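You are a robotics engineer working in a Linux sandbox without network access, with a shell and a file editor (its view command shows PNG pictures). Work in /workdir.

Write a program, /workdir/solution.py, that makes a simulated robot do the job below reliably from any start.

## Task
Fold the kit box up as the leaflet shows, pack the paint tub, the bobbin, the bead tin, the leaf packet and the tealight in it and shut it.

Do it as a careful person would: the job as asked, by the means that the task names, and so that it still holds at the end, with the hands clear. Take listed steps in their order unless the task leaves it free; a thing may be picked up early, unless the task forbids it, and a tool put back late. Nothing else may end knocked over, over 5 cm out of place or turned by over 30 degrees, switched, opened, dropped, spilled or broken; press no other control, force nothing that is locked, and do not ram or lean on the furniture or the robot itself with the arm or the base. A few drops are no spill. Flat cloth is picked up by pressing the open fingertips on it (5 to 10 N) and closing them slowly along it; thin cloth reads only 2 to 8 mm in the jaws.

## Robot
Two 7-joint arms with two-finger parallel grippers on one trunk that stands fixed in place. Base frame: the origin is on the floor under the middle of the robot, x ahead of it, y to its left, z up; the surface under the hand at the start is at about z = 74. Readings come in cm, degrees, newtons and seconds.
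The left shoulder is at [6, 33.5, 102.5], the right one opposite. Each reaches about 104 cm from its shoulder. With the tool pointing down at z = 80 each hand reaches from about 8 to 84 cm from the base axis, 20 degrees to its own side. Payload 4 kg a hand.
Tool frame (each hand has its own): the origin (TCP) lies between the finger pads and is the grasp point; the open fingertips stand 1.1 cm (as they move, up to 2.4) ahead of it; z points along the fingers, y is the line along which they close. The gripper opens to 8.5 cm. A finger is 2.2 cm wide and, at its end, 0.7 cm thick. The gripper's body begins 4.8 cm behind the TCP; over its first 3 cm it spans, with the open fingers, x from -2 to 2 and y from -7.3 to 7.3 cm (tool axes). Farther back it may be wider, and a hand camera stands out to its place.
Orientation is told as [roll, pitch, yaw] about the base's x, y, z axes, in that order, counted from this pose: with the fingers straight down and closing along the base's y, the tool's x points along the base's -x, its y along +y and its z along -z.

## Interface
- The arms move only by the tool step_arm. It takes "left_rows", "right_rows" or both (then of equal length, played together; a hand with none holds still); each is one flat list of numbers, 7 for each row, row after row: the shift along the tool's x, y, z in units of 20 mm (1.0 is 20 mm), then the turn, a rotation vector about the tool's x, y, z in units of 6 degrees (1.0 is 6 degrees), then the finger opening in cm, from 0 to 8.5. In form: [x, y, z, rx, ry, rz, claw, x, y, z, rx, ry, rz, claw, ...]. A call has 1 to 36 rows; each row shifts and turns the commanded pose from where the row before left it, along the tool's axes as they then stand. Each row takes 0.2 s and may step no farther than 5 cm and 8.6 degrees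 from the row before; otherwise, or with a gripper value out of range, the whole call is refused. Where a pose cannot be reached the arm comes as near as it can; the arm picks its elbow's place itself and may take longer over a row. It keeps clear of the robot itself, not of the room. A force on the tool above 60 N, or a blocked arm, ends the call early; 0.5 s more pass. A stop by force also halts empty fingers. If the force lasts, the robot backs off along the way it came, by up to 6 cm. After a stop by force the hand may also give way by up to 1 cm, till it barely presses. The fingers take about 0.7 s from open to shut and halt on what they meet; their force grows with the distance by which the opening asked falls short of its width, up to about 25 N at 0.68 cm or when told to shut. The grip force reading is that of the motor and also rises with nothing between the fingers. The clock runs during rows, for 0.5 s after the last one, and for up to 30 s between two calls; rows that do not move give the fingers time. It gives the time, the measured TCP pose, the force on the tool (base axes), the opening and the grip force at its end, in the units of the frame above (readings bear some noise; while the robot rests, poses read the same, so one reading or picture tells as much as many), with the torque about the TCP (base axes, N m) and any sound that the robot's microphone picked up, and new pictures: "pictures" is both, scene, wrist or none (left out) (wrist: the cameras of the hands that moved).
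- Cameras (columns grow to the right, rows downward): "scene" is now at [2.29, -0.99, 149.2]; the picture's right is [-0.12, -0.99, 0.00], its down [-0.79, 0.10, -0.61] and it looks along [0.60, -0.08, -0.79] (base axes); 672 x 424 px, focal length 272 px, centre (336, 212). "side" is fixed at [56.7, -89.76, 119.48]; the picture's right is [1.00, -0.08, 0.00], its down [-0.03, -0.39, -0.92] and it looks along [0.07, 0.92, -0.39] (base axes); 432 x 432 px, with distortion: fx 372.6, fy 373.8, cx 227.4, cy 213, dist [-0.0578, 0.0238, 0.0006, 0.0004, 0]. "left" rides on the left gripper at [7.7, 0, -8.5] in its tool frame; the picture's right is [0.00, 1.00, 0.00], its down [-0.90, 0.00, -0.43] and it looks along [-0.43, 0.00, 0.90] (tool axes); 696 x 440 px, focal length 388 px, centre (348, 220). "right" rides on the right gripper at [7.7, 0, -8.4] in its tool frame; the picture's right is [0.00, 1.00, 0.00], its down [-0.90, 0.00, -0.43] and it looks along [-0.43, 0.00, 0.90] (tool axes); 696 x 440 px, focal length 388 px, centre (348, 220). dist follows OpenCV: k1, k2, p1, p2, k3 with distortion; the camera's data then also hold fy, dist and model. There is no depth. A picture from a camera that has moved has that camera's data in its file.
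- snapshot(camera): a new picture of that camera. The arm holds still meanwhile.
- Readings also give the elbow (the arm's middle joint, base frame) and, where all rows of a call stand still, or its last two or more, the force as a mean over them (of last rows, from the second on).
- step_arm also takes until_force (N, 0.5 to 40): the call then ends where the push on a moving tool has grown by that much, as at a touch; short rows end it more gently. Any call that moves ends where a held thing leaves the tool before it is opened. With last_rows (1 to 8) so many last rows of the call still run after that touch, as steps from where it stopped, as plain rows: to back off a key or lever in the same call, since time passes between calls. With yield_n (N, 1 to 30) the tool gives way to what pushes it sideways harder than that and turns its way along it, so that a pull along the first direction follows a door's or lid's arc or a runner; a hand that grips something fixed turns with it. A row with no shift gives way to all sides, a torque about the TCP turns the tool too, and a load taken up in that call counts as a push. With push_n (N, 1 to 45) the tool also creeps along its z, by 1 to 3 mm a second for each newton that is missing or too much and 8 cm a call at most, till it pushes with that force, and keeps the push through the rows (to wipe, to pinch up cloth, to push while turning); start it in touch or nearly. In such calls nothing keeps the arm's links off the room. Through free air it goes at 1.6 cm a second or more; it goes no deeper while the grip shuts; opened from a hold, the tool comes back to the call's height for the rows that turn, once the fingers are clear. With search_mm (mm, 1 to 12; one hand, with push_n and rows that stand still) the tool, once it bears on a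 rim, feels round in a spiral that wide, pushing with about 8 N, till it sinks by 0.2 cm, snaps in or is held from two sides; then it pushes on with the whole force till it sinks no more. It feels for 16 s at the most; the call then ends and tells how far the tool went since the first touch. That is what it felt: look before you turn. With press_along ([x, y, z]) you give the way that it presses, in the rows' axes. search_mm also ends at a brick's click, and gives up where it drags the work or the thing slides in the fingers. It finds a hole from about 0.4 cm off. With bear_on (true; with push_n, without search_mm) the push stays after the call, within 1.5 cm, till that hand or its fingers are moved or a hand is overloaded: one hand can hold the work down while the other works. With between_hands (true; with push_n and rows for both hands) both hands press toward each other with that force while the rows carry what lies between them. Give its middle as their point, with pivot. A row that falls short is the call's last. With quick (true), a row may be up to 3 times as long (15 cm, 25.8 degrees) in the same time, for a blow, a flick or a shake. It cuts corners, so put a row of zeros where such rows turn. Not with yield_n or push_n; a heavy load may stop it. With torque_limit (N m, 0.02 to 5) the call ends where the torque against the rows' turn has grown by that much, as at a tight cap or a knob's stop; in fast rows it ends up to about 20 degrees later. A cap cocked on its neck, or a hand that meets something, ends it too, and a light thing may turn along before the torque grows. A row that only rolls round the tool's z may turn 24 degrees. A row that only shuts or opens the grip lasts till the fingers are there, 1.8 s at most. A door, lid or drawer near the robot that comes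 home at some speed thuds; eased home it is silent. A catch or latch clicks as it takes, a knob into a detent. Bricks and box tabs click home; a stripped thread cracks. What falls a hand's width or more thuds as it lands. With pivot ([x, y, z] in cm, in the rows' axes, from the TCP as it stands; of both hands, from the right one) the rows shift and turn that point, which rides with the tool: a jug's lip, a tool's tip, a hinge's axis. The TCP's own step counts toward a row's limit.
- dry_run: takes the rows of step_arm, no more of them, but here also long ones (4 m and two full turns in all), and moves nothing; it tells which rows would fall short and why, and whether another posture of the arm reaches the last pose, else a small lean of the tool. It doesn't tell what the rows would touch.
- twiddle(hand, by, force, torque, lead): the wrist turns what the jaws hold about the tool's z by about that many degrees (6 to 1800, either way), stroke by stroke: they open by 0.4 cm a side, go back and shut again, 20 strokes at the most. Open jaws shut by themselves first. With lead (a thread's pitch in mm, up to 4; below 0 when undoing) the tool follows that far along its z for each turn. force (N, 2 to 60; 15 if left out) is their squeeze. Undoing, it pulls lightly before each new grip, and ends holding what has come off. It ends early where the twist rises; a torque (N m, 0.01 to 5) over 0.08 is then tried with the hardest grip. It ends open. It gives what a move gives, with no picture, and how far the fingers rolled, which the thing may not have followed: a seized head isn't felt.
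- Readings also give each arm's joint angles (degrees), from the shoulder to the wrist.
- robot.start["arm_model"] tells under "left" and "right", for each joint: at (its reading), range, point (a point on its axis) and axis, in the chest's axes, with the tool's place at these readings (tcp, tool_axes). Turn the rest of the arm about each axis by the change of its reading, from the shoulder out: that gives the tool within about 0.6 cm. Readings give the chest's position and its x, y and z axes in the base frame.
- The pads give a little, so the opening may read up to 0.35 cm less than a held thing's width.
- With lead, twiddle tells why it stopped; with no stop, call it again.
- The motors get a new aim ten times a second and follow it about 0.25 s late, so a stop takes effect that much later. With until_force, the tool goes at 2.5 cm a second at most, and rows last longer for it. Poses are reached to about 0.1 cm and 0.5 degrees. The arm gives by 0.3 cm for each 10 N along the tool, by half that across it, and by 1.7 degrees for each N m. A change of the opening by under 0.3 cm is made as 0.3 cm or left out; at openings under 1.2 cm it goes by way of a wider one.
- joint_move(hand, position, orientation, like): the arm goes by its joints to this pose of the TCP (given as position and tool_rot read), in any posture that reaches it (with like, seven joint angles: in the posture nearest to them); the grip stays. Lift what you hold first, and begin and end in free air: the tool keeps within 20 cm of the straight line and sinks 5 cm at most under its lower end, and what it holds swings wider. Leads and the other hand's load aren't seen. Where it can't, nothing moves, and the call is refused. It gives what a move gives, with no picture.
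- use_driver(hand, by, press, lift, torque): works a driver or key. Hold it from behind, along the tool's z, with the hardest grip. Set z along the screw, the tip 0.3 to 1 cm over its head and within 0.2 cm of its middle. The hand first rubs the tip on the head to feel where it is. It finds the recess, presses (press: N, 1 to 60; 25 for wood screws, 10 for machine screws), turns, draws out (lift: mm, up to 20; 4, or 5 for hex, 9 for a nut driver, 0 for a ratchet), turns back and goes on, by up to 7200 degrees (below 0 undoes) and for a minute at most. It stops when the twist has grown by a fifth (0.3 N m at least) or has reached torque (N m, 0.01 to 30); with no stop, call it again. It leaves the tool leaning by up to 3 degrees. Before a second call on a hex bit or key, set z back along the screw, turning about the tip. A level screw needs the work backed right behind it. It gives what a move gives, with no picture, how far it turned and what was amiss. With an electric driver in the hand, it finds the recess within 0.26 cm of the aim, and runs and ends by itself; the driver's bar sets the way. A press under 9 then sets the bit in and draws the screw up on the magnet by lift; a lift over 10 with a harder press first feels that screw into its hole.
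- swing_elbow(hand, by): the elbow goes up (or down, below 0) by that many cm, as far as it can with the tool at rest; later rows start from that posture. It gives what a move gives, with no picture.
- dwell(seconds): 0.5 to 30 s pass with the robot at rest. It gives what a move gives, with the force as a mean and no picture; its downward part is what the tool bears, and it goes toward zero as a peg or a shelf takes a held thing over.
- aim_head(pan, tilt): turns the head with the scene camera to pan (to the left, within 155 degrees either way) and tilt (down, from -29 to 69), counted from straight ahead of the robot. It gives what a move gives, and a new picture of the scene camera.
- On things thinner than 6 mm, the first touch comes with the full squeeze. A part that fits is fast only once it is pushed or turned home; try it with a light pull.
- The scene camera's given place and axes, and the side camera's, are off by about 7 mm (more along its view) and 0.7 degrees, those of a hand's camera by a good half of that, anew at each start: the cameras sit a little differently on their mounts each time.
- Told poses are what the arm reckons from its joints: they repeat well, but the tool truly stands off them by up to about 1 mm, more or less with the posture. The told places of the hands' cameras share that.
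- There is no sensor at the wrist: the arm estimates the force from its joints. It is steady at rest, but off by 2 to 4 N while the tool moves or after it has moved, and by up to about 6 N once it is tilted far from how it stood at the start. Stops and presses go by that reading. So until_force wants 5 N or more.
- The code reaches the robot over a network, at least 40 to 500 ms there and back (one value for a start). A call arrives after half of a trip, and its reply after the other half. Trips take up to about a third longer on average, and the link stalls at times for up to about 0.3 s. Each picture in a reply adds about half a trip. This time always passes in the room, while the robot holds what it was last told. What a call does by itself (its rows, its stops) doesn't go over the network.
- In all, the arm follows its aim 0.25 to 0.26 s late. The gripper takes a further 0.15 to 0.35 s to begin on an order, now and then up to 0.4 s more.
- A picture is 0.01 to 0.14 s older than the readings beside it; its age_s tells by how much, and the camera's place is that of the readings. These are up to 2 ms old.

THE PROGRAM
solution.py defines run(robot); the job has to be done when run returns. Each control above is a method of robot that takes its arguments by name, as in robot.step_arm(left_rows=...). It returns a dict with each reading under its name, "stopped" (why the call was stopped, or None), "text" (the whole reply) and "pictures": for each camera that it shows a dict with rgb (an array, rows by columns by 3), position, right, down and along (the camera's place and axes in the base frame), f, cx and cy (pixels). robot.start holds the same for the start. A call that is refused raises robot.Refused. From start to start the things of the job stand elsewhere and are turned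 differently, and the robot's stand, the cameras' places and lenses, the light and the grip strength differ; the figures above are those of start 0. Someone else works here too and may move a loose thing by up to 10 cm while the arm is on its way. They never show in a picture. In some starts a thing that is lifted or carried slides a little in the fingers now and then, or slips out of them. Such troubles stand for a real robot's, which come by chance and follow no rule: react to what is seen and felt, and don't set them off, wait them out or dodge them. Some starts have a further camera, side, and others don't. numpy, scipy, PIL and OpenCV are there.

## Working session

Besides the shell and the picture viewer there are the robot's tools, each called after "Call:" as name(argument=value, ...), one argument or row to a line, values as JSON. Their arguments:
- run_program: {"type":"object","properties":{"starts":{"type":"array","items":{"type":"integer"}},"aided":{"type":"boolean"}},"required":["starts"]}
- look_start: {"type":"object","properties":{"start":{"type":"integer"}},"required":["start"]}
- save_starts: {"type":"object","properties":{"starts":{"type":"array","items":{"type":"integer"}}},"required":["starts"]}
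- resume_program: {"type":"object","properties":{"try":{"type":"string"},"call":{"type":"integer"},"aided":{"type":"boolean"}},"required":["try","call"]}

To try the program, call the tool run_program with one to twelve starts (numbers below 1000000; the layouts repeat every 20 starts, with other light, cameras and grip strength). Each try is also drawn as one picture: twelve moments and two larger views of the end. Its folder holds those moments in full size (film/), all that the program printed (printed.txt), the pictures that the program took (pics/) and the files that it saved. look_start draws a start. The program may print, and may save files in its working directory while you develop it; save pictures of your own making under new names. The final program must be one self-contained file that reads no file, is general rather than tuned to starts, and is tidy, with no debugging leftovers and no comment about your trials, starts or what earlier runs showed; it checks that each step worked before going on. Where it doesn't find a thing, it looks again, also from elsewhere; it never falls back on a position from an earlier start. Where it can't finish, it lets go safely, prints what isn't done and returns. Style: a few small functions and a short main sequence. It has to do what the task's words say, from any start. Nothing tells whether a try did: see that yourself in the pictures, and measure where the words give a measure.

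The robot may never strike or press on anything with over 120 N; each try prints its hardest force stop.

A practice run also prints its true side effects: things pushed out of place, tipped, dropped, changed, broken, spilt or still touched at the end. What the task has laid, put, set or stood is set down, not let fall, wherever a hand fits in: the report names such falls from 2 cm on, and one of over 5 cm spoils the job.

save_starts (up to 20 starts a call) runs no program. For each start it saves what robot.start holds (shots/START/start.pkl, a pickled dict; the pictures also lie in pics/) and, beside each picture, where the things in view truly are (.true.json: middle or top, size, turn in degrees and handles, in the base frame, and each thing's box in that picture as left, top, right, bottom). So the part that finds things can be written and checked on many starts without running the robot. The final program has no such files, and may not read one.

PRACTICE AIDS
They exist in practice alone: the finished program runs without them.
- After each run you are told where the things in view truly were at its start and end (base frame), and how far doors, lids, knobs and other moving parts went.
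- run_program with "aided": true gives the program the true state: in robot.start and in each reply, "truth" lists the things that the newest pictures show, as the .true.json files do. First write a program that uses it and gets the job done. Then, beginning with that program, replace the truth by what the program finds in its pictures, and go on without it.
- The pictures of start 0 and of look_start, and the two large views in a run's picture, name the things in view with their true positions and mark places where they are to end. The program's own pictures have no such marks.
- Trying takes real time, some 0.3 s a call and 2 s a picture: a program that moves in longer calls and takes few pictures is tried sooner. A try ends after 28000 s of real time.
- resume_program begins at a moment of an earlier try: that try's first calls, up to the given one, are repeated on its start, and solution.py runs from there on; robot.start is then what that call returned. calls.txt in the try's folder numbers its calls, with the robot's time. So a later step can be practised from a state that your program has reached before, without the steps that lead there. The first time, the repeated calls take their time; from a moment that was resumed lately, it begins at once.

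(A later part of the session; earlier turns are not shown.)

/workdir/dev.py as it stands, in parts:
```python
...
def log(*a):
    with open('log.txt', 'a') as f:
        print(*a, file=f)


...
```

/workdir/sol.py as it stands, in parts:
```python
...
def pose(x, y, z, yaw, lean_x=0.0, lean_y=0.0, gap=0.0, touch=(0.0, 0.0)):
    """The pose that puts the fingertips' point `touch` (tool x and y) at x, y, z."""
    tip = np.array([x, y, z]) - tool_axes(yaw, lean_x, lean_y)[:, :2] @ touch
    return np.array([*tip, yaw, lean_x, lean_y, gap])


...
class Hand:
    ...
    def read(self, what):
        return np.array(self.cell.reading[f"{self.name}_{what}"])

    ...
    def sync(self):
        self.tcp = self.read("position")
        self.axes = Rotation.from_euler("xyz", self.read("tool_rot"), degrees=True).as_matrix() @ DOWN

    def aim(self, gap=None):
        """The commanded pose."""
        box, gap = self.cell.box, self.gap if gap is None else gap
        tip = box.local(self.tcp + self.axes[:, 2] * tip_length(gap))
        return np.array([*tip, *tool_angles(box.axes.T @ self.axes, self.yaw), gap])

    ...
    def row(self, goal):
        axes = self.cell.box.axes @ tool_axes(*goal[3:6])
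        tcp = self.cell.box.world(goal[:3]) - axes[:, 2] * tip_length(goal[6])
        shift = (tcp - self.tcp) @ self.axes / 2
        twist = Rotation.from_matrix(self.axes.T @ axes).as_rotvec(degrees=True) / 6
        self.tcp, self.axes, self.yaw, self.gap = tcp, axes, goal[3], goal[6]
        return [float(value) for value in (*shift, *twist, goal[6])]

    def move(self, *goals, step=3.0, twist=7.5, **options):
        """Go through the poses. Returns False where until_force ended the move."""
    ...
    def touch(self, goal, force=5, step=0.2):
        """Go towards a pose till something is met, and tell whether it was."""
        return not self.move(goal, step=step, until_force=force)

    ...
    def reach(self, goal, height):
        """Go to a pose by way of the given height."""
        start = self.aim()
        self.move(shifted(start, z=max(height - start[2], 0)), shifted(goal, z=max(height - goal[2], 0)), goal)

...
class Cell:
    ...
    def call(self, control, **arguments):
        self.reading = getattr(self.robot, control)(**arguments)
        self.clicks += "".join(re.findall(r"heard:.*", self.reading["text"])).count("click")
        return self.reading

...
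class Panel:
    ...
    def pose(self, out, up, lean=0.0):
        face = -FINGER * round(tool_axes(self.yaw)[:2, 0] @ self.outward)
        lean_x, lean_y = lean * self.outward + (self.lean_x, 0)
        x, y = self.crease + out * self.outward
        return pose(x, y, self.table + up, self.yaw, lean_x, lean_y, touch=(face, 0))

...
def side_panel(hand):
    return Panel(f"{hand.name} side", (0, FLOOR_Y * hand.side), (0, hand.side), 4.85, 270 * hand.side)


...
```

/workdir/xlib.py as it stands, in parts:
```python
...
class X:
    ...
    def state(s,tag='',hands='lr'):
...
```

```bash
cd /workdir; cat dev.py; echo ------; cat mkd.py; echo ------; cat lg.sh; echo -----; cat sm.py; echo -----; cat vl.py; echo ----; cat last.sh; ls runs | tail -15
```

```text
# ================================================================ development wrapper
import json, sys
SHORT = {'left side': 'LS', 'right side': 'RS', 'left front ear': 'LFE', 'right front ear': 'RFE', 'left back ear': 'LBE',
         'right back ear': 'RBE', 'front wall': 'FW', 'wall top': 'WT', 'inner wall': 'IW', 'back wall': 'BW', 'lid': 'LID',
         'left lid wing': 'LW', 'right lid wing': 'RW', 'lid flap': 'FL'}


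def log(*a):
    with open('log.txt', 'a') as f:
        print(*a, file=f)


def fmt(v, n=2):
    return ','.join(f'{c:.{n}f}' for c in v)


class Spy:
    def __init__(s, robot):
        s.r, s.start, s.Refused, s.n, s.cell, s.ang, s.T = robot, robot.start, robot.Refused, CONF.get('call', 0), None, {}, {}
        s.lastbox = ''

    def __getattr__(s, name):
        def call(**k):
            if name == 'step_arm' and CONF.get('pics'):
                f = sys._getframe(1)
                while f and f.f_code.co_name not in CONF['pics']: f = f.f_back
                if f: k['pictures'] = 'both'
            try:
                o = getattr(s.r, name)(**k)
            except s.r.Refused as e:
                log('REFUSED', name, e); raise
            s.n += 1
            s.note(name, k, o)
            return o
        return call

    def note(s, name, k, o):
        f, chain = sys._getframe(2), []
        while f:
            if f.f_code.co_name not in ('call', 'move', '<listcomp>', 'run', '<module>', '__enter__', '__exit__', 'look', '<genexpr>') and f.f_code.co_filename == log.__code__.co_filename:
                chain.append(f'{f.f_code.co_name}:{f.f_lineno}' if not chain or len(chain) < 2 else f.f_code.co_name)
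            f = f.f_back
        t = o.get('truth', [])
        t = t if isinstance(t, list) else t['things']
        s.T.update({q['name']: q for q in t})
        d = {SHORT[q['name'][8:]]: q['now'] for q in t if 'now' in q}
        ch = [n for n in SHORT.values() if n in d and abs(d[n] - s.ang.get(n, 0)) > 0.9]
        s.ang.update({n: d[n] for n in ch})
        box, b, h = s.cell.box, '', ''
        for q in t:
            if q['name'] == 'kit box':
                b = f"box({fmt(box.local(q['centre'])[:2])}) y{q['yaw'] + 90 - box.yaw:.1f}" + (f" tilt{q['tilt']}" if q['tilt'] else '')
        if b == s.lastbox: b = ''
        elif b: s.lastbox = b
        for hand in (s.cell.left, s.cell.right):
            if hand.name + '_rows' in k:
                R = Rotation.from_euler('xyz', o[hand.name + '_tool_rot'], degrees=True).as_matrix() @ DOWN
                p, g = np.array(o[hand.name + '_position']), o[hand.name + '_grip_width']
                h += f" {hand.name[0].upper()}({fmt(box.local(p + R[:, 2] * tip_length(g)))})"
                if np.linalg.norm(p - hand.tcp) > 0.25: h += f" e({fmt(p - hand.tcp, 1)})"
                h += f" F({fmt(o[hand.name + '_contact_force'], 0)})" + (f" g{g}" if g > 0.01 else '')
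        ex = [l[:160] for l in o['text'].split('\n') if l and not l.startswith(('t:', 'left_', 'right_', 'chest', 'head', 'truth', 'right joints', 'left joints', 'stopped'))]
        log(f"#{s.n} {o.get('t', 0):.0f}s [{'<'.join(chain[:3])}]{h or ' ' + k.get('camera', name)} | {' '.join(f'{n}={d[n]:.0f}' for n in ch)} {b} {(o.get('stopped') or '')[:60]} {ex or ''}")
        if 'camera' in k and CONF.get('dump'):
            pic = o['pictures'][k['camera']]
            meta = {key: np.asarray(v).tolist() for key, v in pic.items() if key != 'rgb'}
            with open('views.jsonl', 'a') as f:
                print(json.dumps(dict(call=s.n, camera=k['camera'], chain=chain, pic=meta, truth=t, state=state_of(s.cell))), file=f)


def state_of(cell):
    b = cell.box
    extra = {k: v for k, v in vars(cell).items() if isinstance(v, (int, float, str))}
    return dict(box=[float(v) for v in (b.x, b.y, b.yaw, b.table)], rims=sorted(cell.rims), extra=extra,
                errors={k: v.tolist() for k, v in cell.errors.items()},
                hands=[[float(h.yaw), float(h.gap)] for h in (cell.left, cell.right)])


def mark(cell, name):
    with open('state.jsonl', 'a') as f:
        print(json.dumps(dict(step=name, call=cell.robot.n, **state_of(cell))), file=f)
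    log(f'==== {name} (after call {cell.robot.n})', ' '.join(f'{k}={v:.0f}' for k, v in cell.robot.ang.items() if abs(v) > 0.5))


def run(robot):
    spy = Spy(robot)
    cell = spy.cell = Cell(spy)
    steps = STEPS
    if 'state' in CONF:
        st = CONF['state']
        cell.box, cell.rims = Box(*st['box']), {tuple(r) for r in st['rims']}
        cell.errors = {k: np.array(v) for k, v in st['errors'].items()}
        vars(cell).update(st['extra'])
        for h, (yaw, gap) in zip((cell.left, cell.right), st['hands']):
            h.yaw, h.gap = yaw, gap
        steps = steps[[f.__name__ for f in steps].index(st['step']):]
    if 'TEST' in globals():
        steps = TEST
    for step in steps:
        mark(cell, step.__name__)
        if step.__name__ == CONF.get('until'):
            return
        try:
            step(cell)
        except (Trouble, robot.Refused) as trouble:
            log('TROUBLE', trouble); print('TROUBLE', step.__name__, trouble)
            spy.snapshot(camera='scene')
            let_go(cell)
            mark(cell, 'trouble')
            return
    mark(cell, 'done')
------
#!/usr/bin/env python3
"""mkd.py [from=RUN:STEP] [until=STEP] [test=FILE] [dump=0]  -> solution.py = sol.py + dev.py (+ test file defining TEST)"""
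import sys, json, glob
a = dict(x.split('=') for x in sys.argv[1:]); conf = dict(dump=int(a.get('dump', 1)))
if 'pics' in a: conf['pics'] = a['pics'].split(',')
if 'until' in a: conf['until'] = a['until']
if 'from' in a:
    run, step = a['from'].split(':'); d = glob.glob(f'runs/{int(run):03d}_*')[0]
    st = [s for s in map(json.loads, open(d + '/state.jsonl')) if s['step'] == step][0]
    conf.update(state=st, call=st['call']); print('resume', d.split('/')[1], 'call', st['call'])
src = open('sol.py').read() + open('dev.py').read() + (open(a['test']).read() if 'test' in a else '') + f'\nCONF = {conf!r}\n'
open('solution.py', 'w').write(src); compile(src, 'solution.py', 'exec')
------
#!/bin/bash
# lg.sh [run] [grep pattern] [width] : the log without the lines that tell nothing new
d=$(ls -d runs/${1:-}*|tail -1); sed "s/\['taken'\]//; s/stopped in row \([0-9]*\) ([a-z]* hand): the force on the tool.*/STOP\1/; s/  */ /g; s/:[0-9]*<\([a-z_]*:[0-9]*\)<[a-z_]*/<\1/" $d/log.txt | grep -vE '(scene|left|right) \| *$' | grep -vE '\[(reach|release|park).*\| *$' | grep -E "${2:-.}" | cut -c1-${3:-170}; echo $d $(tail -1 $d/calls.txt) $(date +%T)
-----
#!/usr/bin/env python3
"""sm.py FIRST [LAST]: one-line summaries of runs"""
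import sys,glob,re
a=int(sys.argv[1]); b=int(sys.argv[2]) if len(sys.argv)>2 else 9999
for d in sorted(glob.glob('runs/*')):
    if not a<=int(d[5:8])<=b: continue
    try: L=open(d+'/log.txt').read().split('\n')
    except FileNotFoundError: print(d,'no log'); continue
    prev={}; out=[]
    for l in L:
        if l.startswith('===='):
            ang=dict(re.findall(r'([A-Z]+)=(-?\d+)',l)); ch=[f'{k}{v}' for k,v in ang.items() if abs(int(v)-int(prev.get(k,0)))>2]; prev.update({k:v for k,v in ang.items() if k+v in ch})
            out.append(' '.join(ch)+' >'+l.split()[1].replace('fold_','')[:5]+':'+re.search(r'call (\d+)',l).group(1))
        elif l.startswith(('TROUBLE','REFUSED','NOTE')): out.append(l[:110])
    print(d[5:],' '.join(out))
-----
import json,glob,numpy as np,cv2
from PIL import Image
import sol
from sol import *
np.set_printoptions(precision=2,suppress=True,linewidth=200)
def load(run):
    d=glob.glob(f'runs/{int(run):03d}_*')[0]; out=[]
    rec=[json.loads(l) for l in open(d+'/views.jsonl')]
    fs=sorted(f for f in glob.glob(d+'/pics/*.png'))
    metas=[]
    for f in fs:
        try: metas.append((f,json.load(open(f[:-4]+'.json'))))
        except Exception: pass
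    used=set()
    for r in rec:
        c=[f for f,m in metas if f.endswith(r['camera']+'.png') and f not in used and '/000_' not in f and np.allclose(m['position'],r['pic']['position'],atol=0.02) and abs(m.get('age_s',0)-r['pic']['age_s'])<1e-6]
        if not c: continue
        used.add(c[0]); r['file']=c[0]; out.append(r)
    return out
def view(r,errors=None):
    p={k:(np.array(v) if isinstance(v,list) else v) for k,v in r['pic'].items()}; p['rgb']=np.array(Image.open(r['file']).convert('RGB'))
    return View(r['camera'],p,np.array((errors or r['state']['errors'])[r['camera']]))
def tbox(r,table=74.0):
    q=[t for t in r['truth'] if t['name']=='kit box']
    return Box(q[0]['centre'][0],q[0]['centre'][1],q[0]['yaw']+90,table) if q else None
class FakeRobot:
    def __init__(s):
        import pickle; s.start=pickle.load(open('shots/9/start.pkl','rb'))
def cell_of(r):
    c=Cell(FakeRobot()); st=r['state']; c.box=Box(*st['box']); c.rims={tuple(x) for x in st['rims']}; c.errors={k:np.array(v) for k,v in st['errors'].items()}; return c
def ortho(v,box,z,xr=(-20,32),yr=(-17,17),s=20):
    X,Y=np.meshgrid(np.arange(xr[0],xr[1],1/s),np.arange(yr[1],yr[0],-1/s))
    return v.sample(v.rgb,box.world(np.dstack([X,Y,np.full_like(X,z)])),0)
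def sheet(imgs,cols,path='v/a.png'):
    h=max(i.shape[0] for i in imgs); w=max(i.shape[1] for i in imgs); W=np.zeros((h*((len(imgs)+cols-1)//cols),w*cols,3),np.uint8)
    for k,i in enumerate(imgs): W[k//cols*h:k//cols*h+i.shape[0],k%cols*w:k%cols*w+i.shape[1]]=i
    Image.fromarray(W).save(path)
----
#!/bin/bash
# montage of the last try's pictures after the start ones: last.sh [dir] [max]
d=${1:-$(ls -d runs/* | tail -1)}
python3 - "$d" "${2:-6}" <<'PY'
import sys,glob
from PIL import Image
fs=sorted(f for f in glob.glob(sys.argv[1]+'/pics/*.png') if '/000_' not in f)[-int(sys.argv[2]):]
W=Image.new('RGB',(696*2,440*((len(fs)+1)//2)))
for i,f in enumerate(fs): W.paste(Image.open(f),((i%2)*696,(i//2)*440))
W.save('v/a.png'); print([f.split('/')[-1] for f in fs])
PY
054_start9
055_start12
056_start9
057_start9
058_start9
059_start9
060_start9
061_start0
061_start1
061_start10
061_start12
061_start2
061_start3
061_start5
061_start6
```

```bash
cd /workdir; cat > rd.py <<'EOF'
import glob
def rdir(run):
    """'61' -> first dir of run 61; '61.3' -> start 3 of run 61"""
    run=str(run); n,_,s=run.partition('.')
    return sorted(glob.glob(f'runs/{int(n):03d}_start{s}' if s else f'runs/{int(n):03d}_*'))[0]
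EOF
sed -i "s#d = glob.glob(f'runs/{int(run):03d}_\*')\[0\]#d = __import__('rd').rdir(run)#" mkd.py
sed -i "s#d=glob.glob(f'runs/{int(run):03d}_\*')\[0\]#d=__import__('rd').rdir(run)#" vl.py
cat > lg.sh <<'EOF'
#!/bin/bash
# lg.sh [run[.start]] [grep pattern] [width] : the log without the lines that tell nothing new
if [ -z "$1" ]; then d=$(ls -d runs/*|tail -1); else d=$(python3 -c "import rd;print(rd.rdir('$1'))"); fi
sed "s/\['taken'\]//; s/stopped in row \([0-9]*\) ([a-z]* hand): the force on the tool.*/STOP\1/; s/  */ /g; s/:[0-9]*<\([a-z_]*:[0-9]*\)<[a-z_]*/<\1/" $d/log.txt | grep -vE '(scene|left|right) \| *$' | grep -vE '\[(reach|release|park).*\| *$' | grep -E "${2:-.}" | cut -c1-${3:-170}; echo $d $(tail -1 $d/calls.txt) $(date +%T)
EOF
./sm.py 61
```

```text
061_start0  >surve:0  >sides:26 RS85 RFE-19 RBE-19 LS83 LFE-10 LBE-10 >ears:74 RFE88 RBE88 LFE88 LBE90 >front:116 RS89 LS88 FW89 WT82 IW97 >back:163 BW40 >lid_e:192 FL57 RW90 LW89 >set_t:266  >pack_:279 BW37 >shut_:366 WT86 IW93 LID93 FL87 >done:392
061_start1  >surve:0 TROUBLE the left hand could not move on: out of reach  >troub:23
061_start10  >surve:0  >sides:26 RS85 RFE-17 RBE-17 LS84 LFE-12 LBE-12 >ears:83 RFE90 RBE89 LFE89 LBE90 >front:125 RS89 LS88 FW89 WT82 IW97 >back:172 TROUBLE the box is not to be seen  >troub:178
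061_start12  >surve:0  >sides:26 RS84 RFE-13 RBE-13 LS84 LFE-13 LBE-13 >ears:74 RFE59 LFE88 LBE90 >front:116 TROUBLE the left hand could not move on: stopped in row 7 (left hand): the force on the tool passed its limit  RFE81 FW49 WT59 IW20 >troub:175
061_start2  >surve:0  >sides:26 TROUBLE the left side would not come off the table RS85 RFE-16 RBE-16 >troub:97
061_start3  >surve:0  >sides:26 RS83 RFE-14 RBE-14 LS83 LFE-11 LBE-11 >ears:101 RFE57 LFE87 LBE88 >front:143 RS89 RFE90 LS88 LFE90 FW90 WT86 IW93 >back:190 TROUBLE the right hand could not move on: stopped in row 13 (right hand): the force on the tool passed its lim BW5 LID14 >troub:216
061_start5  >surve:0  >sides:26 TROUBLE the right side would not come off the table  >troub:64
061_start6  >surve:0  >sides:26 TROUBLE the left side would not come off the table RS84 RFE-16 RBE-16 >troub:106
```

```bash
cd /workdir; tail -12 runs/061_start1/log.txt | cut -c1-420; echo; for s in 2 6 5; do ./lg.sh 61.$s "pry|====|TROUB" | tail -24; done
```

```text
#14 0s [survey:370] right |    ['taken']
#15 30s [reach:192<survey:369] R(4.06,-5.98,18.04) F(0,3,-0) |    
#16 0s [survey:370] right |    ['taken']
#17 32s [reach:192<park:207<survey] R(0.00,-19.02,12.02) F(1,0,1) |    
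#18 37s [reach:192<survey:369] L(-2.03,5.96,9.96) F(-1,0,2) |    
#19 0s [survey:370] left |    ['taken']
#20 39s [reach:192<survey:369] L(-1.77,5.96,10.98) e(-1.8,-0.0,-7.0) F(-1,-0,2) |    ['left hand out of reach, approached as far as the arm can: row 3 (row 3: joint 7 at its end (1 is at the shoulder); short by 0.4 cm and 5.0 degrees)']
TROUBLE the left hand could not move on: out of reach
#21 0s [] scene |    ['taken']
#22 40s [let_go:847] L(-1.82,5.91,12.36) e(-0.1,-0.0,-5.6) F(0,2,2) |    ['left hand out of reach, approached as far as the arm can: row 2 (row 2: joint 7 at its end (1 is at the shoulder); short by 1.4 cm and 0.0 degrees)']
#23 42s [let_go:847] R(0.01,-19.00,17.97) F(0,1,-0) |    
==== trouble (after call 23) 

#39 78s [pry<fold:445] R(-0.06,-16.28,3.18) F(-1,1,-0) | 
#44 83s [reach<pry:424] R(-0.10,-16.24,0.65) F(0,-1,-1) | box(-0.03,-0.12) y-0.5 
#45 85s [touch<pry:425] R(-0.05,-16.27,-0.02) e(-0.0,0.0,0.6) F(-1,0,-0) | STOP6
#46 88s [touch<pry:428] R(-0.04,-15.75,0.00) e(-0.0,-1.2,0.0) F(0,-1,-2) | STOP7
#47 92s [pry<fold:445] R(0.03,-14.43,3.32) e(0.0,-0.9,0.3) F(-1,-16,6) | RS=42 box(0.07,-0.02) y-0.5 
#48 94s [pry<fold:445] R(-0.08,-16.21,3.12) F(-0,1,-1) | RS=17 
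#68 129s [reach<pry:424] L(0.10,16.31,0.72) F(-0,-0,-0) | box(0.01,-0.13) y-0.6 
#69 132s [touch<pry:425] L(-0.03,16.35,-0.11) e(-0.0,0.0,0.5) F(0,0,-1) | STOP7
#70 134s [touch<pry:428] L(-0.02,15.54,-0.09) e(-0.0,0.9,0.0) F(1,0,-2) | STOP8
#71 138s [pry<fold:445] L(0.06,13.24,2.99) F(-0,0,-1) | 
#72 140s [pry<fold:445] L(-0.02,16.24,3.10) F(0,-2,-0) | 
#77 146s [reach<pry:424] L(-0.06,16.28,0.63) F(-2,-2,1) | box(-0.01,-0.12) y-0.5 
#78 148s [touch<pry:425] L(-0.06,16.32,-0.07) e(-0.1,0.0,0.5) F(-0,-2,-0) | STOP7
#79 151s [touch<pry:428] L(-0.07,15.53,-0.10) e(-0.1,0.9,-0.0) F(-1,0,-1) | STOP7
#80 155s [pry<fold:445] L(0.09,13.25,2.99) F(1,-1,-1) | box(-0.01,-0.22) y-0.5 
#81 156s [pry<fold:445] L(-0.07,16.16,3.12) F(-1,-2,1) | 
#86 162s [reach<pry:424] L(0.07,16.32,0.63) F(0,-0,-0) | box(-0.05,-0.18) y-0.2 
#87 164s [touch<pry:425] L(0.01,16.33,-0.12) e(0.0,0.0,0.5) F(-1,-0,-0) | STOP7
#88 167s [touch<pry:428] L(-0.01,15.51,-0.10) e(-0.0,0.9,0.0) F(0,0,-0) | STOP8
#89 172s [pry<fold:445] L(-0.04,13.15,2.82) F(-0,-0,-1) | box(0.05,-0.28) y-0.2 
#90 173s [pry<fold:445] L(0.04,16.17,3.07) F(0,-2,-0) | 
TROUBLE the left side would not come off the table
==== trouble (after call 97) RS=85 RFE=-16 RBE=-16
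runs/061_start2 97 183.1 s step_arm 10:25:16
#48 79s [pry<fold:445] R(-0.05,-16.17,3.17) F(-1,-0,3) | box(0.21,-0.11) y0.0 
#53 84s [reach<pry:424] R(-0.07,-16.29,0.73) F(-2,-2,2) | box(0.19,-0.10) y0.1 
#54 86s [touch<pry:425] R(-0.03,-16.31,-0.01) e(-0.0,-0.0,0.6) F(-2,0,2) | STOP7
#55 88s [touch<pry:428] R(-0.05,-15.81,0.02) e(-0.1,-1.2,0.0) F(-2,-3,1) | box(0.19,-0.20) y0.1 STOP6
#56 92s [pry<fold:445] R(0.04,-14.43,3.30) e(0.0,-1.0,0.4) F(-4,-16,9) | RS=43 box(0.19,-0.00) y0.1 
#57 93s [pry<fold:445] R(0.01,-16.20,3.09) F(-2,1,1) | RS=17 
#77 123s [reach<pry:424] L(-0.04,16.17,0.73) F(-1,3,2) | box(0.13,-0.18) y0.0 
#78 125s [touch<pry:425] L(-0.07,16.31,-0.14) e(-0.1,0.0,0.5) F(-1,2,4) | STOP7
#79 127s [touch<pry:428] L(-0.01,15.56,-0.10) e(-0.0,1.0,0.0) F(0,3,2) | STOP8
#80 131s [pry<fold:445] L(-0.02,13.27,2.93) F(1,2,1) | box(0.23,-0.28) y0.0 
#81 133s [pry<fold:445] L(-0.06,16.23,3.10) F(2,1,2) | 
#86 136s [reach<pry:424] L(0.11,16.29,0.75) F(1,1,1) | box(0.16,-0.24) y0.2 
#87 138s [touch<pry:425] L(-0.09,16.38,-0.15) e(-0.1,0.1,0.4) F(2,1,2) | STOP6
#88 141s [touch<pry:428] L(-0.01,15.55,-0.13) e(-0.0,0.9,0.0) F(1,2,3) | STOP8
#89 145s [pry<fold:445] L(-0.00,13.29,2.81) F(1,3,0) | box(0.17,-0.34) y0.2 
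#90 146s [pry<fold:445] L(-0.01,16.16,3.12) F(1,2,3) | 
#95 150s [reach<pry:424] L(0.04,16.22,0.69) F(2,1,2) | box(0.09,-0.24) y0.5 
#96 152s [touch<pry:425] L(-0.10,16.27,-0.13) e(-0.1,-0.0,0.5) F(2,0,2) | STOP7
#97 154s [touch<pry:428] L(-0.03,15.54,-0.13) e(-0.0,0.9,-0.0) F(0,2,1) | STOP8
#98 159s [pry<fold:445] L(0.05,13.20,2.79) F(-1,1,1) | LS=1 box(0.19,-0.34) y-0.5 
#99 160s [pry<fold:445] L(-0.03,16.22,3.11) F(1,1,2) | 
TROUBLE the left side would not come off the table
==== trouble (after call 106) RS=84 RFE=-16 RBE=-16 LS=1
runs/061_start6 106 167.5 s step_arm 10:25:16
==== survey (after call 0) 
==== fold_sides (after call 26) 
#35 64s [reach<pry:424] R(-0.07,-16.33,0.73) F(1,-0,1) | box(0.08,0.11) y-0.6 
#36 67s [touch<pry:425] R(0.01,-16.28,-0.06) e(0.0,0.0,0.5) F(1,0,-0) | STOP7
#37 70s [touch<pry:428] R(-0.02,-15.55,-0.01) e(-0.0,-0.9,0.0) F(3,-1,-0) | STOP8
#38 74s [pry<fold:445] R(-0.02,-13.28,3.04) F(1,-1,0) | 
#39 75s [pry<fold:445] R(0.02,-16.18,3.12) F(2,-1,0) | 
#44 81s [reach<pry:424] R(-0.10,-16.22,0.68) F(3,-1,-0) | box(0.04,0.15) y-0.6 
#45 83s [touch<pry:425] R(0.03,-16.24,-0.04) e(0.0,0.0,0.6) F(3,-1,0) | STOP7
#46 86s [touch<pry:428] R(-0.05,-15.56,-0.02) e(-0.0,-0.9,0.0) F(1,-2,-0) | box(0.04,0.05) y-0.6 STOP9
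#47 90s [pry<fold:445] R(0.04,-13.24,3.03) F(3,-2,1) | box(0.04,0.15) y-0.6 
#48 92s [pry<fold:445] R(0.15,-16.17,3.14) F(1,-2,-0) | box(0.04,0.05) y-0.6 
#53 98s [reach<pry:424] R(-0.04,-16.31,0.64) F(2,-0,-0) | box(0.00,0.07) y-0.5 
#54 100s [touch<pry:425] R(-0.06,-16.27,-0.03) e(-0.1,0.0,0.6) F(3,0,1) | STOP6
#55 102s [touch<pry:428] R(0.01,-15.54,-0.03) e(0.0,-0.9,-0.0) F(2,-1,-1) | STOP8
#56 107s [pry<fold:445] R(0.04,-13.15,2.96) F(2,-1,-1) | 
#57 108s [pry<fold:445] R(-0.02,-16.12,3.15) F(3,-0,0) | 
TROUBLE the right side would not come off the table
==== trouble (after call 64) 
runs/061_start5 64 118.5 s step_arm 10:25:16
```

```bash
cd /workdir; for s in 0 2 3 5 6 10 12; do echo "--- $s"; grep -E "touch:[0-9]+<pry|touch<pry|\[pry|pry:" runs/061_start$s/log.txt | grep -vE "^\S+ \S+ \[(reach|track)" | sed "s/stopped in row \([0-9]*\) ([a-z]* hand): the force on the tool.*/STOP\1/; s/  */ /g" | awk '{printf "%s ;", $0; if (NR%4==0) print ""}' | sed -E 's/\[[^]]*\]//g; s/#[0-9]+ [0-9]+s//g; s/ +/ /g' | cut -c1-260; echo; done
```

```text
--- 0
 R(0.00,-16.31,-0.03) e(0.0,-0.0,0.6) F(1,-0,2) | STOP7 ; R(-0.04,-15.71,-0.01) e(-0.0,-1.1,0.0) F(2,-2,-1) | STOP8 ; R(0.00,-14.43,3.36) e(-0.0,-0.9,0.2) F(1,-10,4) | RS=44 ; R(0.08,-16.16,3.09) F(0,-0,1) | RS=17 ;
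 L(-0.05,16.29,0.02) e(-0.0,-0.0,0.6) F(-1,-1,2) | STOP7 ; L(-0.04,15.54,-0.01) e(-0.0,0.9,-0.0) F(-1,0,2) | STOP8 ; L(0.30,14.19,3.27) e(0.3,0.8,0.1) F(-2,11,6) | LS=41 box(0.29,-0.21) y-0.9 ; L(0.06,16.14,3.31) F(-1,1,0) | LS=16 ;
 L(-19.57,4.50,0.01) e(-0.1,-0.0,0.6) F(1,1,0) | box(0.11,-0.03) y0.2 STOP7 ; L(-18.72,4.59,0.02) e(-0.9,0.1,0.0) F(-0,-0,-0) | box(0.21,-0.03) y0.2 STOP8 ; L(-16.98,4.37,4.42) e(-0.8,-0.1,0.1) F(-8,2,3) | FW=4 WT=27 IW=15 box(0.42,-0.13) y0.2 ; L(-19.40,4.45,
 R(31.30,-0.01,-0.06) e(0.1,0.0,0.5) F(1,0,3) | STOP7 ; R(30.67,-0.05,-0.06) e(1.2,-0.0,-0.0) F(1,1,2) | FL=1 STOP6 ; R(29.34,0.00,2.99) e(0.5,0.0,0.6) F(12,1,4) | FL=49 ; R(31.02,0.05,2.52) F(1,0,0) | FL=21 ;
 R(19.49,-15.02,0.01) e(0.0,0.0,0.6) F(0,0,3) | STOP6 ; R(19.53,-14.47,0.02) e(0.0,-1.1,0.0) F(0,-1,1) | STOP8 ; R(19.49,-12.50,2.52) F(2,-0,-0) | RW=6 ; R(19.47,-14.92,2.64) F(1,1,1) | ;
 R(19.45,-14.95,0.03) e(-0.0,0.1,0.6) F(1,1,3) | STOP7 ; R(19.50,-14.41,0.02) e(0.0,-1.1,-0.0) F(1,-1,2) | STOP8 ; R(19.52,-13.19,2.69) e(0.0,-0.8,0.2) F(1,-9,5) | RW=48 ; R(19.54,-14.89,2.70) F(2,1,0) | RW=20 ;
 L(19.47,15.03,0.07) e(-0.0,-0.0,0.7) F(0,-2,2) | STOP7 ; L(19.43,14.19,0.07) e(-0.1,0.8,-0.0) F(-1,2,1) | STOP8 ; L(19.57,13.36,2.55) e(0.1,1.1,-0.0) F(-4,14,4) | LW=37 box(1.90,-0.14) y0.4 tilt40 ; L(19.54,14.96,2.62) F(0,1,1) | LW=14 ;

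--- 2
 R(0.02,-16.25,-0.04) e(0.0,0.0,0.6) F(-0,0,2) | STOP6 ; R(0.09,-15.77,0.00) e(0.1,-1.2,0.0) F(-0,-2,-0) | STOP7 ; R(0.02,-13.48,3.04) F(-0,-2,-1) | ; R(-0.06,-16.28,3.18) F(-1,1,-0) | ;
 R(-0.05,-16.27,-0.02) e(-0.0,0.0,0.6) F(-1,0,-0) | STOP6 ; R(-0.04,-15.75,0.00) e(-0.0,-1.2,0.0) F(0,-1,-2) | STOP7 ; R(0.03,-14.43,3.32) e(0.0,-0.9,0.3) F(-1,-16,6) | RS=42 box(0.07,-0.02) y-0.5 ; R(-0.08,-16.21,3.12) F(-0,1,-1) | RS=17 ;
 L(-0.03,16.35,-0.11) e(-0.0,0.0,0.5) F(0,0,-1) | STOP7 ; L(-0.02,15.54,-0.09) e(-0.0,0.9,0.0) F(1,0,-2) | STOP8 ; L(0.06,13.24,2.99) F(-0,0,-1) | ; L(-0.02,16.24,3.10) F(0,-2,-0) | ;
 L(-0.06,16.32,-0.07) e(-0.1,0.0,0.5) F(-0,-2,-0) | STOP7 ; L(-0.07,15.53,-0.10) e(-0.1,0.9,-0.0) F(-1,0,-1) | STOP7 ; L(0.09,13.25,2.99) F(1,-1,-1) | box(-0.01,-0.22) y-0.5 ; L(-0.07,16.16,3.12) F(-1,-2,1) | ;
 L(0.01,16.33,-0.12) e(0.0,0.0,0.5) F(-1,-0,-0) | STOP7 ; L(-0.01,15.51,-0.10) e(-0.0,0.9,0.0) F(0,0,-0) | STOP8 ; L(-0.04,13.15,2.82) F(-0,-0,-1) | box(0.05,-0.28) y-0.2 ; L(0.04,16.17,3.07) F(0,-2,-0) | ;

--- 3
 R(-0.03,-16.27,-0.01) e(-0.0,0.0,0.6) F(2,1,-0) | STOP6 ; R(0.02,-15.66,0.00) e(0.0,-1.0,0.0) F(-0,-0,-0) | STOP8 ; R(0.03,-13.40,3.15) F(2,0,1) | ; R(-0.07,-16.21,3.17) F(-0,-0,0) | ;
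 R(-0.01,-16.32,-0.02) e(-0.0,-0.0,0.6) F(-1,-2,-0) | box(0.05,0.01) y-0.1 STOP7 ; R(-0.07,-15.65,0.00) e(-0.1,-1.0,0.0) F(-1,-1,1) | STOP9 ; R(0.05,-14.46,3.20) e(0.1,-1.1,0.2) F(-4,-14,7) | RS=41 box(0.15,0.11) y-0.1 ; R(0.06,-16.20,3.12) F(-2,0,0) | RS=16 ;
 L(-0.08,16.31,-0.01) e(-0.1,0.0,0.6) F(0,-1,2) | box(0.09,-0.01) y-0.3 STOP6 ; L(-0.01,15.65,0.01) e(-0.0,1.0,0.0) F(-0,-1,-2) | STOP8 ; L(0.01,13.35,3.15) F(1,-1,-2) | ; L(0.01,16.24,3.12) F(0,-2,-1) | ;
 L(-0.04,16.27,0.01) e(-0.1,-0.0,0.6) F(0,-2,-0) | STOP6 ; L(0.02,15.66,0.00) e(0.0,1.1,-0.0) F(2,1,-1) | STOP7 ; L(0.00,13.32,3.04) F(1,1,-2) | box(0.06,-0.08) y-0.2 ; L(0.00,16.24,3.21) F(-0,-2,-0) | ;
 L(-0.08,16.36,0.00) e(-0.1,0.1,0.6) F(-1,-2,0) | STOP6 ; L(-0.05,15.65,-0.02) e(-0.0,1.0,-0.0) F(0,-1,-1) | STOP8 ; L(0.19,14.40,3.12) e(0.2,1.1,0.2) F(-3,14,6) | LS=40 box(0.11,-0.16) y-0.1 ; L(0.07,16.17,3.20) F(-0,-1,-0) | LS=15 box(0.11,-0.16) y-1.1 ;
 L(-19.44,4.42,-0.04) e(0.1,-0.1,0.6) F(-1,0,-0) | STOP6 ; L(-18.68,4.48,-0.01) e(-0.9,-0.2,0.0) F(1,0,-1) | STOP9 ; L(-16.80,4.54,4.31) e(-0.6,-0.1,0.1) F(-9,-1,3) | FW=2 WT=31 IW=15 box(0.30,0.08) y-0.0 ; L(-19.41,4.49,3.77) F(-1,-0,0) | FW=-0 WT=10 IW=-1 ;

--- 5
 R(0.01,-16.28,-0.06) e(0.0,0.0,0.5) F(1,0,-0) | STOP7 ; R(-0.02,-15.55,-0.01) e(-0.0,-0.9,0.0) F(3,-1,-0) | STOP8 ; R(-0.02,-13.28,3.04) F(1,-1,0) | ; R(0.02,-16.18,3.12) F(2,-1,0) | ;
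 R(0.03,-16.24,-0.04) e(0.0,0.0,0.6) F(3,-1,0) | STOP7 ; R(-0.05,-15.56,-0.02) e(-0.0,-0.9,0.0) F(1,-2,-0) | box(0.04,0.05) y-0.6 STOP9 ; R(0.04,-13.24,3.03) F(3,-2,1) | box(0.04,0.15) y-0.6 ; R(0.15,-16.17,3.14) F(1,-2,-0) | box(0.04,0.05) y-0.6 ;
 R(-0.06,-16.27,-0.03) e(-0.1,0.0,0.6) F(3,0,1) | STOP6 ; R(0.01,-15.54,-0.03) e(0.0,-0.9,-0.0) F(2,-1,-1) | STOP8 ; R(0.04,-13.15,2.96) F(2,-1,-1) | ; R(-0.02,-16.12,3.15) F(3,-0,0) | ;

--- 6
 R(0.05,-16.31,-0.01) e(0.1,-0.0,0.6) F(0,-1,2) | STOP7 ; R(0.02,-15.82,0.02) e(0.0,-1.2,0.0) F(-0,-5,2) | STOP6 ; R(0.00,-13.60,3.11) F(0,-1,0) | ; R(0.03,-16.18,3.17) F(-2,-0,2) | ;
 R(-0.02,-16.22,0.00) e(-0.0,0.1,0.6) F(-1,-3,1) | box(0.11,-0.21) y0.0 STOP6 ; R(0.02,-15.81,0.03) e(0.0,-1.2,0.0) F(-2,-4,1) | STOP7 ; R(0.03,-13.54,3.00) F(0,-1,0) | box(0.11,-0.11) y0.0 ; R(-0.05,-16.17,3.17) F(-1,-0,3) | box(0.21,-0.11) y0.0 ;
 R(-0.03,-16.31,-0.01) e(-0.0,-0.0,0.6) F(-2,0,2) | STOP7 ; R(-0.05,-15.81,0.02) e(-0.1,-1.2,0.0) F(-2,-3,1) | box(0.19,-0.20) y0.1 STOP6 ; R(0.04,-14.43,3.30) e(0.0,-1.0,0.4) F(-4,-16,9) | RS=43 box(0.19,-0.00) y0.1 ; R(0.01,-16.20,3.09) F(-2,1,1) | RS=17 ;
 L(-0.07,16.31,-0.14) e(-0.1,0.0,0.5) F(-1,2,4) | STOP7 ; L(-0.01,15.56,-0.10) e(-0.0,1.0,0.0) F(0,3,2) | STOP8 ; L(-0.02,13.27,2.93) F(1,2,1) | box(0.23,-0.28) y0.0 ; L(-0.06,16.23,3.10) F(2,1,2) | ;
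 L(-0.09,16.38,-0.15) e(-0.1,0.1,0.4) F(2,1,2) | STOP6 ; L(-0.01,15.55,-0.13) e(-0.0,0.9,0.0) F(1,2,3) | STOP8 ; L(-0.00,13.29,2.81) F(1,3,0) | box(0.17,-0.34) y0.2 ; L(-0.01,16.16,3.12) F(1,2,3) | ;
 L(-0.10,16.27,-0.13) e(-0.1,-0.0,0.5) F(2,0,2) | STOP7 ; L(-0.03,15.54,-0.13) e(-0.0,0.9,-0.0) F(0,2,1) | STOP8 ; L(0.05,13.20,2.79) F(-1,1,1) | LS=1 box(0.19,-0.34) y-0.5 ; L(-0.03,16.22,3.11) F(1,1,2) | ;

--- 10
 R(0.05,-16.26,-0.03) e(0.0,0.0,0.6) F(-1,-0,3) | STOP7 ; R(-0.06,-15.66,-0.03) e(-0.1,-1.1,-0.0) F(-1,-3,3) | STOP7 ; R(0.03,-14.32,3.38) e(0.0,-0.8,0.3) F(-3,-13,7) | RS=44 ; R(0.04,-16.15,3.09) F(0,1,1) | RS=17 ;
 L(-0.02,16.31,-0.04) e(-0.0,0.0,0.6) F(-1,-1,0) | STOP7 ; L(0.02,15.60,-0.03) e(0.0,1.0,0.0) F(-2,-0,0) | STOP8 ; L(-0.01,13.35,3.14) F(-2,-1,0) | LS=4 box(0.21,-0.32) y0.1 ; L(0.02,16.19,3.13) F(0,-1,1) | ;
 L(-0.05,16.29,-0.02) e(-0.0,0.0,0.6) F(-0,-1,-0) | STOP7 ; L(0.03,15.68,-0.03) e(0.0,1.1,-0.0) F(0,0,-0) | STOP6 ; L(0.21,13.99,3.26) e(0.2,0.6,0.3) F(-1,8,4) | LS=49 box(0.08,0.00) y-0.7 ; L(0.03,16.23,3.26) F(-1,-2,1) | LS=21 box(0.18,0.00) y-0.7 ;
 L(-19.58,4.46,-0.05) e(-0.1,-0.0,0.5) F(-2,-1,1) | STOP7 ; L(-18.73,4.51,0.00) e(-0.9,0.0,0.0) F(-2,-0,1) | STOP9 ; L(-17.04,4.41,4.37) e(-0.8,-0.1,0.1) F(-9,1,3) | FW=5 WT=26 IW=15 box(0.21,-0.07) y0.1 ; L(-19.36,4.51,3.81) F(-1,-0,-0) | FW=0 WT=6 IW=0 box(0

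--- 12
 R(-0.01,-16.25,-0.03) e(-0.0,0.0,0.6) F(1,-0,2) | STOP6 ; R(0.00,-15.60,-0.03) e(0.0,-1.0,-0.0) F(1,-3,-0) | STOP7 ; R(0.06,-14.20,3.37) e(0.1,-0.8,0.3) F(-2,-16,8) | RS=44 box(0.10,0.16) y-0.4 ; R(0.04,-16.23,3.14) F(1,1,1) | RS=18 ;
 L(0.01,16.31,0.02) e(0.0,0.0,0.6) F(-1,-1,1) | STOP6 ; L(-0.01,15.61,0.03) e(-0.0,1.0,0.0) F(-1,-0,-1) | STOP8 ; L(0.02,14.30,3.31) e(0.0,0.9,0.1) F(-4,15,7) | LS=42 box(0.07,-0.08) y-0.6 ; L(0.01,16.19,3.21) F(-3,-1,0) | LS=16 ;
 L(-19.49,4.39,0.02) e(0.0,-0.1,0.6) F(-3,-1,2) | STOP6 ; L(-18.57,4.48,0.06) e(-0.7,-0.2,0.0) F(-2,-2,-0) | box(0.30,0.07) y-0.1 STOP9 ; L(-16.61,4.59,4.35) e(-0.5,-0.1,0.0) F(-11,-0,2) | FW=1 WT=33 IW=16 box(0.33,0.17) y-1.1 ; L(-19.39,4.48,3.81) F(-1,0,2) |
```

```bash
cd /workdir; cat > mkd.py <<'EOF'
#!/usr/bin/env python3
"""mkd.py [from=RUN[.START]:STEP|CALL] [until=STEP] [test=FILE] [dump=0] [pics=f,g] -> solution.py = sol.py + dev.py (+ test file defining TEST)"""
import sys, json, glob, rd
a = dict(x.split('=') for x in sys.argv[1:]); conf = dict(dump=int(a.get('dump', 1)))
if 'pics' in a: conf['pics'] = a['pics'].split(',')
if 'until' in a: conf['until'] = a['until']
if 'from' in a:
    run, step = a['from'].split(':'); d = rd.rdir(run)
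    marks = list(map(json.loads, open(d + '/state.jsonl')))
    if step.isdigit():
        n = int(step)
        c = [dict(v['state'], call=v['call']) for v in map(json.loads, open(d + '/views.jsonl'))] + marks
        st = dict(max((s for s in c if s['call'] <= n), key=lambda s: s['call']), call=n, step=[m for m in marks if m['call'] <= n][-1]['step'])
    else:
        st = [s for s in marks if s['step'] == step][0]
    conf.update(state=st, call=st['call']); print('resume', d.split('/')[1], 'call', st['call'])
src = open('sol.py').read() + open('dev.py').read() + (open(a['test']).read() if 'test' in a else '') + f'\nCONF = {conf!r}\n'
open('solution.py', 'w').write(src); compile(src, 'solution.py', 'exec')
EOF
sed -i 's/abs(d\[n\] - s.ang.get(n, 0)) > 0.9/abs(d[n] - s.ang.get(n, 0)) > CONF.get("eps", 0.9)/' dev.py
mkdir -p x; cat > x/p1.py <<'EOF'
def t(cell):
    hand = cell.right; hand.yaw = -270; hand.sync()
    p = side_panel(hand); L = p.length
    for dz in (0, -0.15):
        p.table = 0
        hand.reach(p.pose(L + 0.7, 0.7), 2)
        hand.touch(p.pose(L + 0.7, -0.6)); p.table = hand.aim()[2]
        log('NOTE dz', dz, 'table', p.table)
        for b in (-0.3, 0, 0.2, 0.4, 0.6, 0.8):
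            hand.cell.call('step_arm', right_rows=hand.row(p.pose(L - b, dz)))
        for z in (0, 0.1, 0.2, 0.3, 0.4, 0.5, 0.7, 0.9):
            hand.cell.call('step_arm', right_rows=hand.row(p.pose(L - 0.8, z)))
        hand.move(p.pose(L + 0.7, 1))
TEST = [t]
EOF
grep -E "^#(3[0-9]) " runs/061_start5/log.txt | cut -c1-150; ./mkd.py from=61.5:35 test=x/p1.py
```

```text
#30 58s [reach:192<held_down:382<fold_sides] L(0.16,5.01,1.20) F(0,-2,1) |  box(-0.02,0.06) y-0.6  
#31 61s [press:199<held_down:383<fold_sides] L(-0.02,5.01,0.66) e(0.2,-0.2,-0.4) F(-3,4,27) |  box(0.08,0.06) y-0.6  
#32 0s [track:331<held_down:384<fold_sides] scene |    ['taken']
#33 0s [track:331<held_down:384<fold_sides] left |    ['taken']
#34 0s [track:331<held_down:384<fold_sides] right |    ['taken']
#35 64s [reach:192<pry:424<fold] R(-0.07,-16.33,0.73) F(1,-0,1) |  box(0.08,0.11) y-0.6  
#36 67s [touch:184<pry:425<fold] R(0.01,-16.28,-0.06) e(0.0,0.0,0.5) F(1,0,-0) |   stopped in row 7 (right hand): the force on the tool changed 
#37 70s [touch:184<pry:428<fold] R(-0.02,-15.55,-0.01) e(-0.0,-0.9,0.0) F(3,-1,-0) |   stopped in row 8 (right hand): the force on the tool changed 
#38 74s [pry:432<fold:445<fold_sides] R(-0.02,-13.28,3.04) F(1,-1,0) |    
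#39 75s [pry:435<fold:445<fold_sides] R(0.02,-16.18,3.12) F(2,-1,0) |    
resume 061_start5 call 35
```

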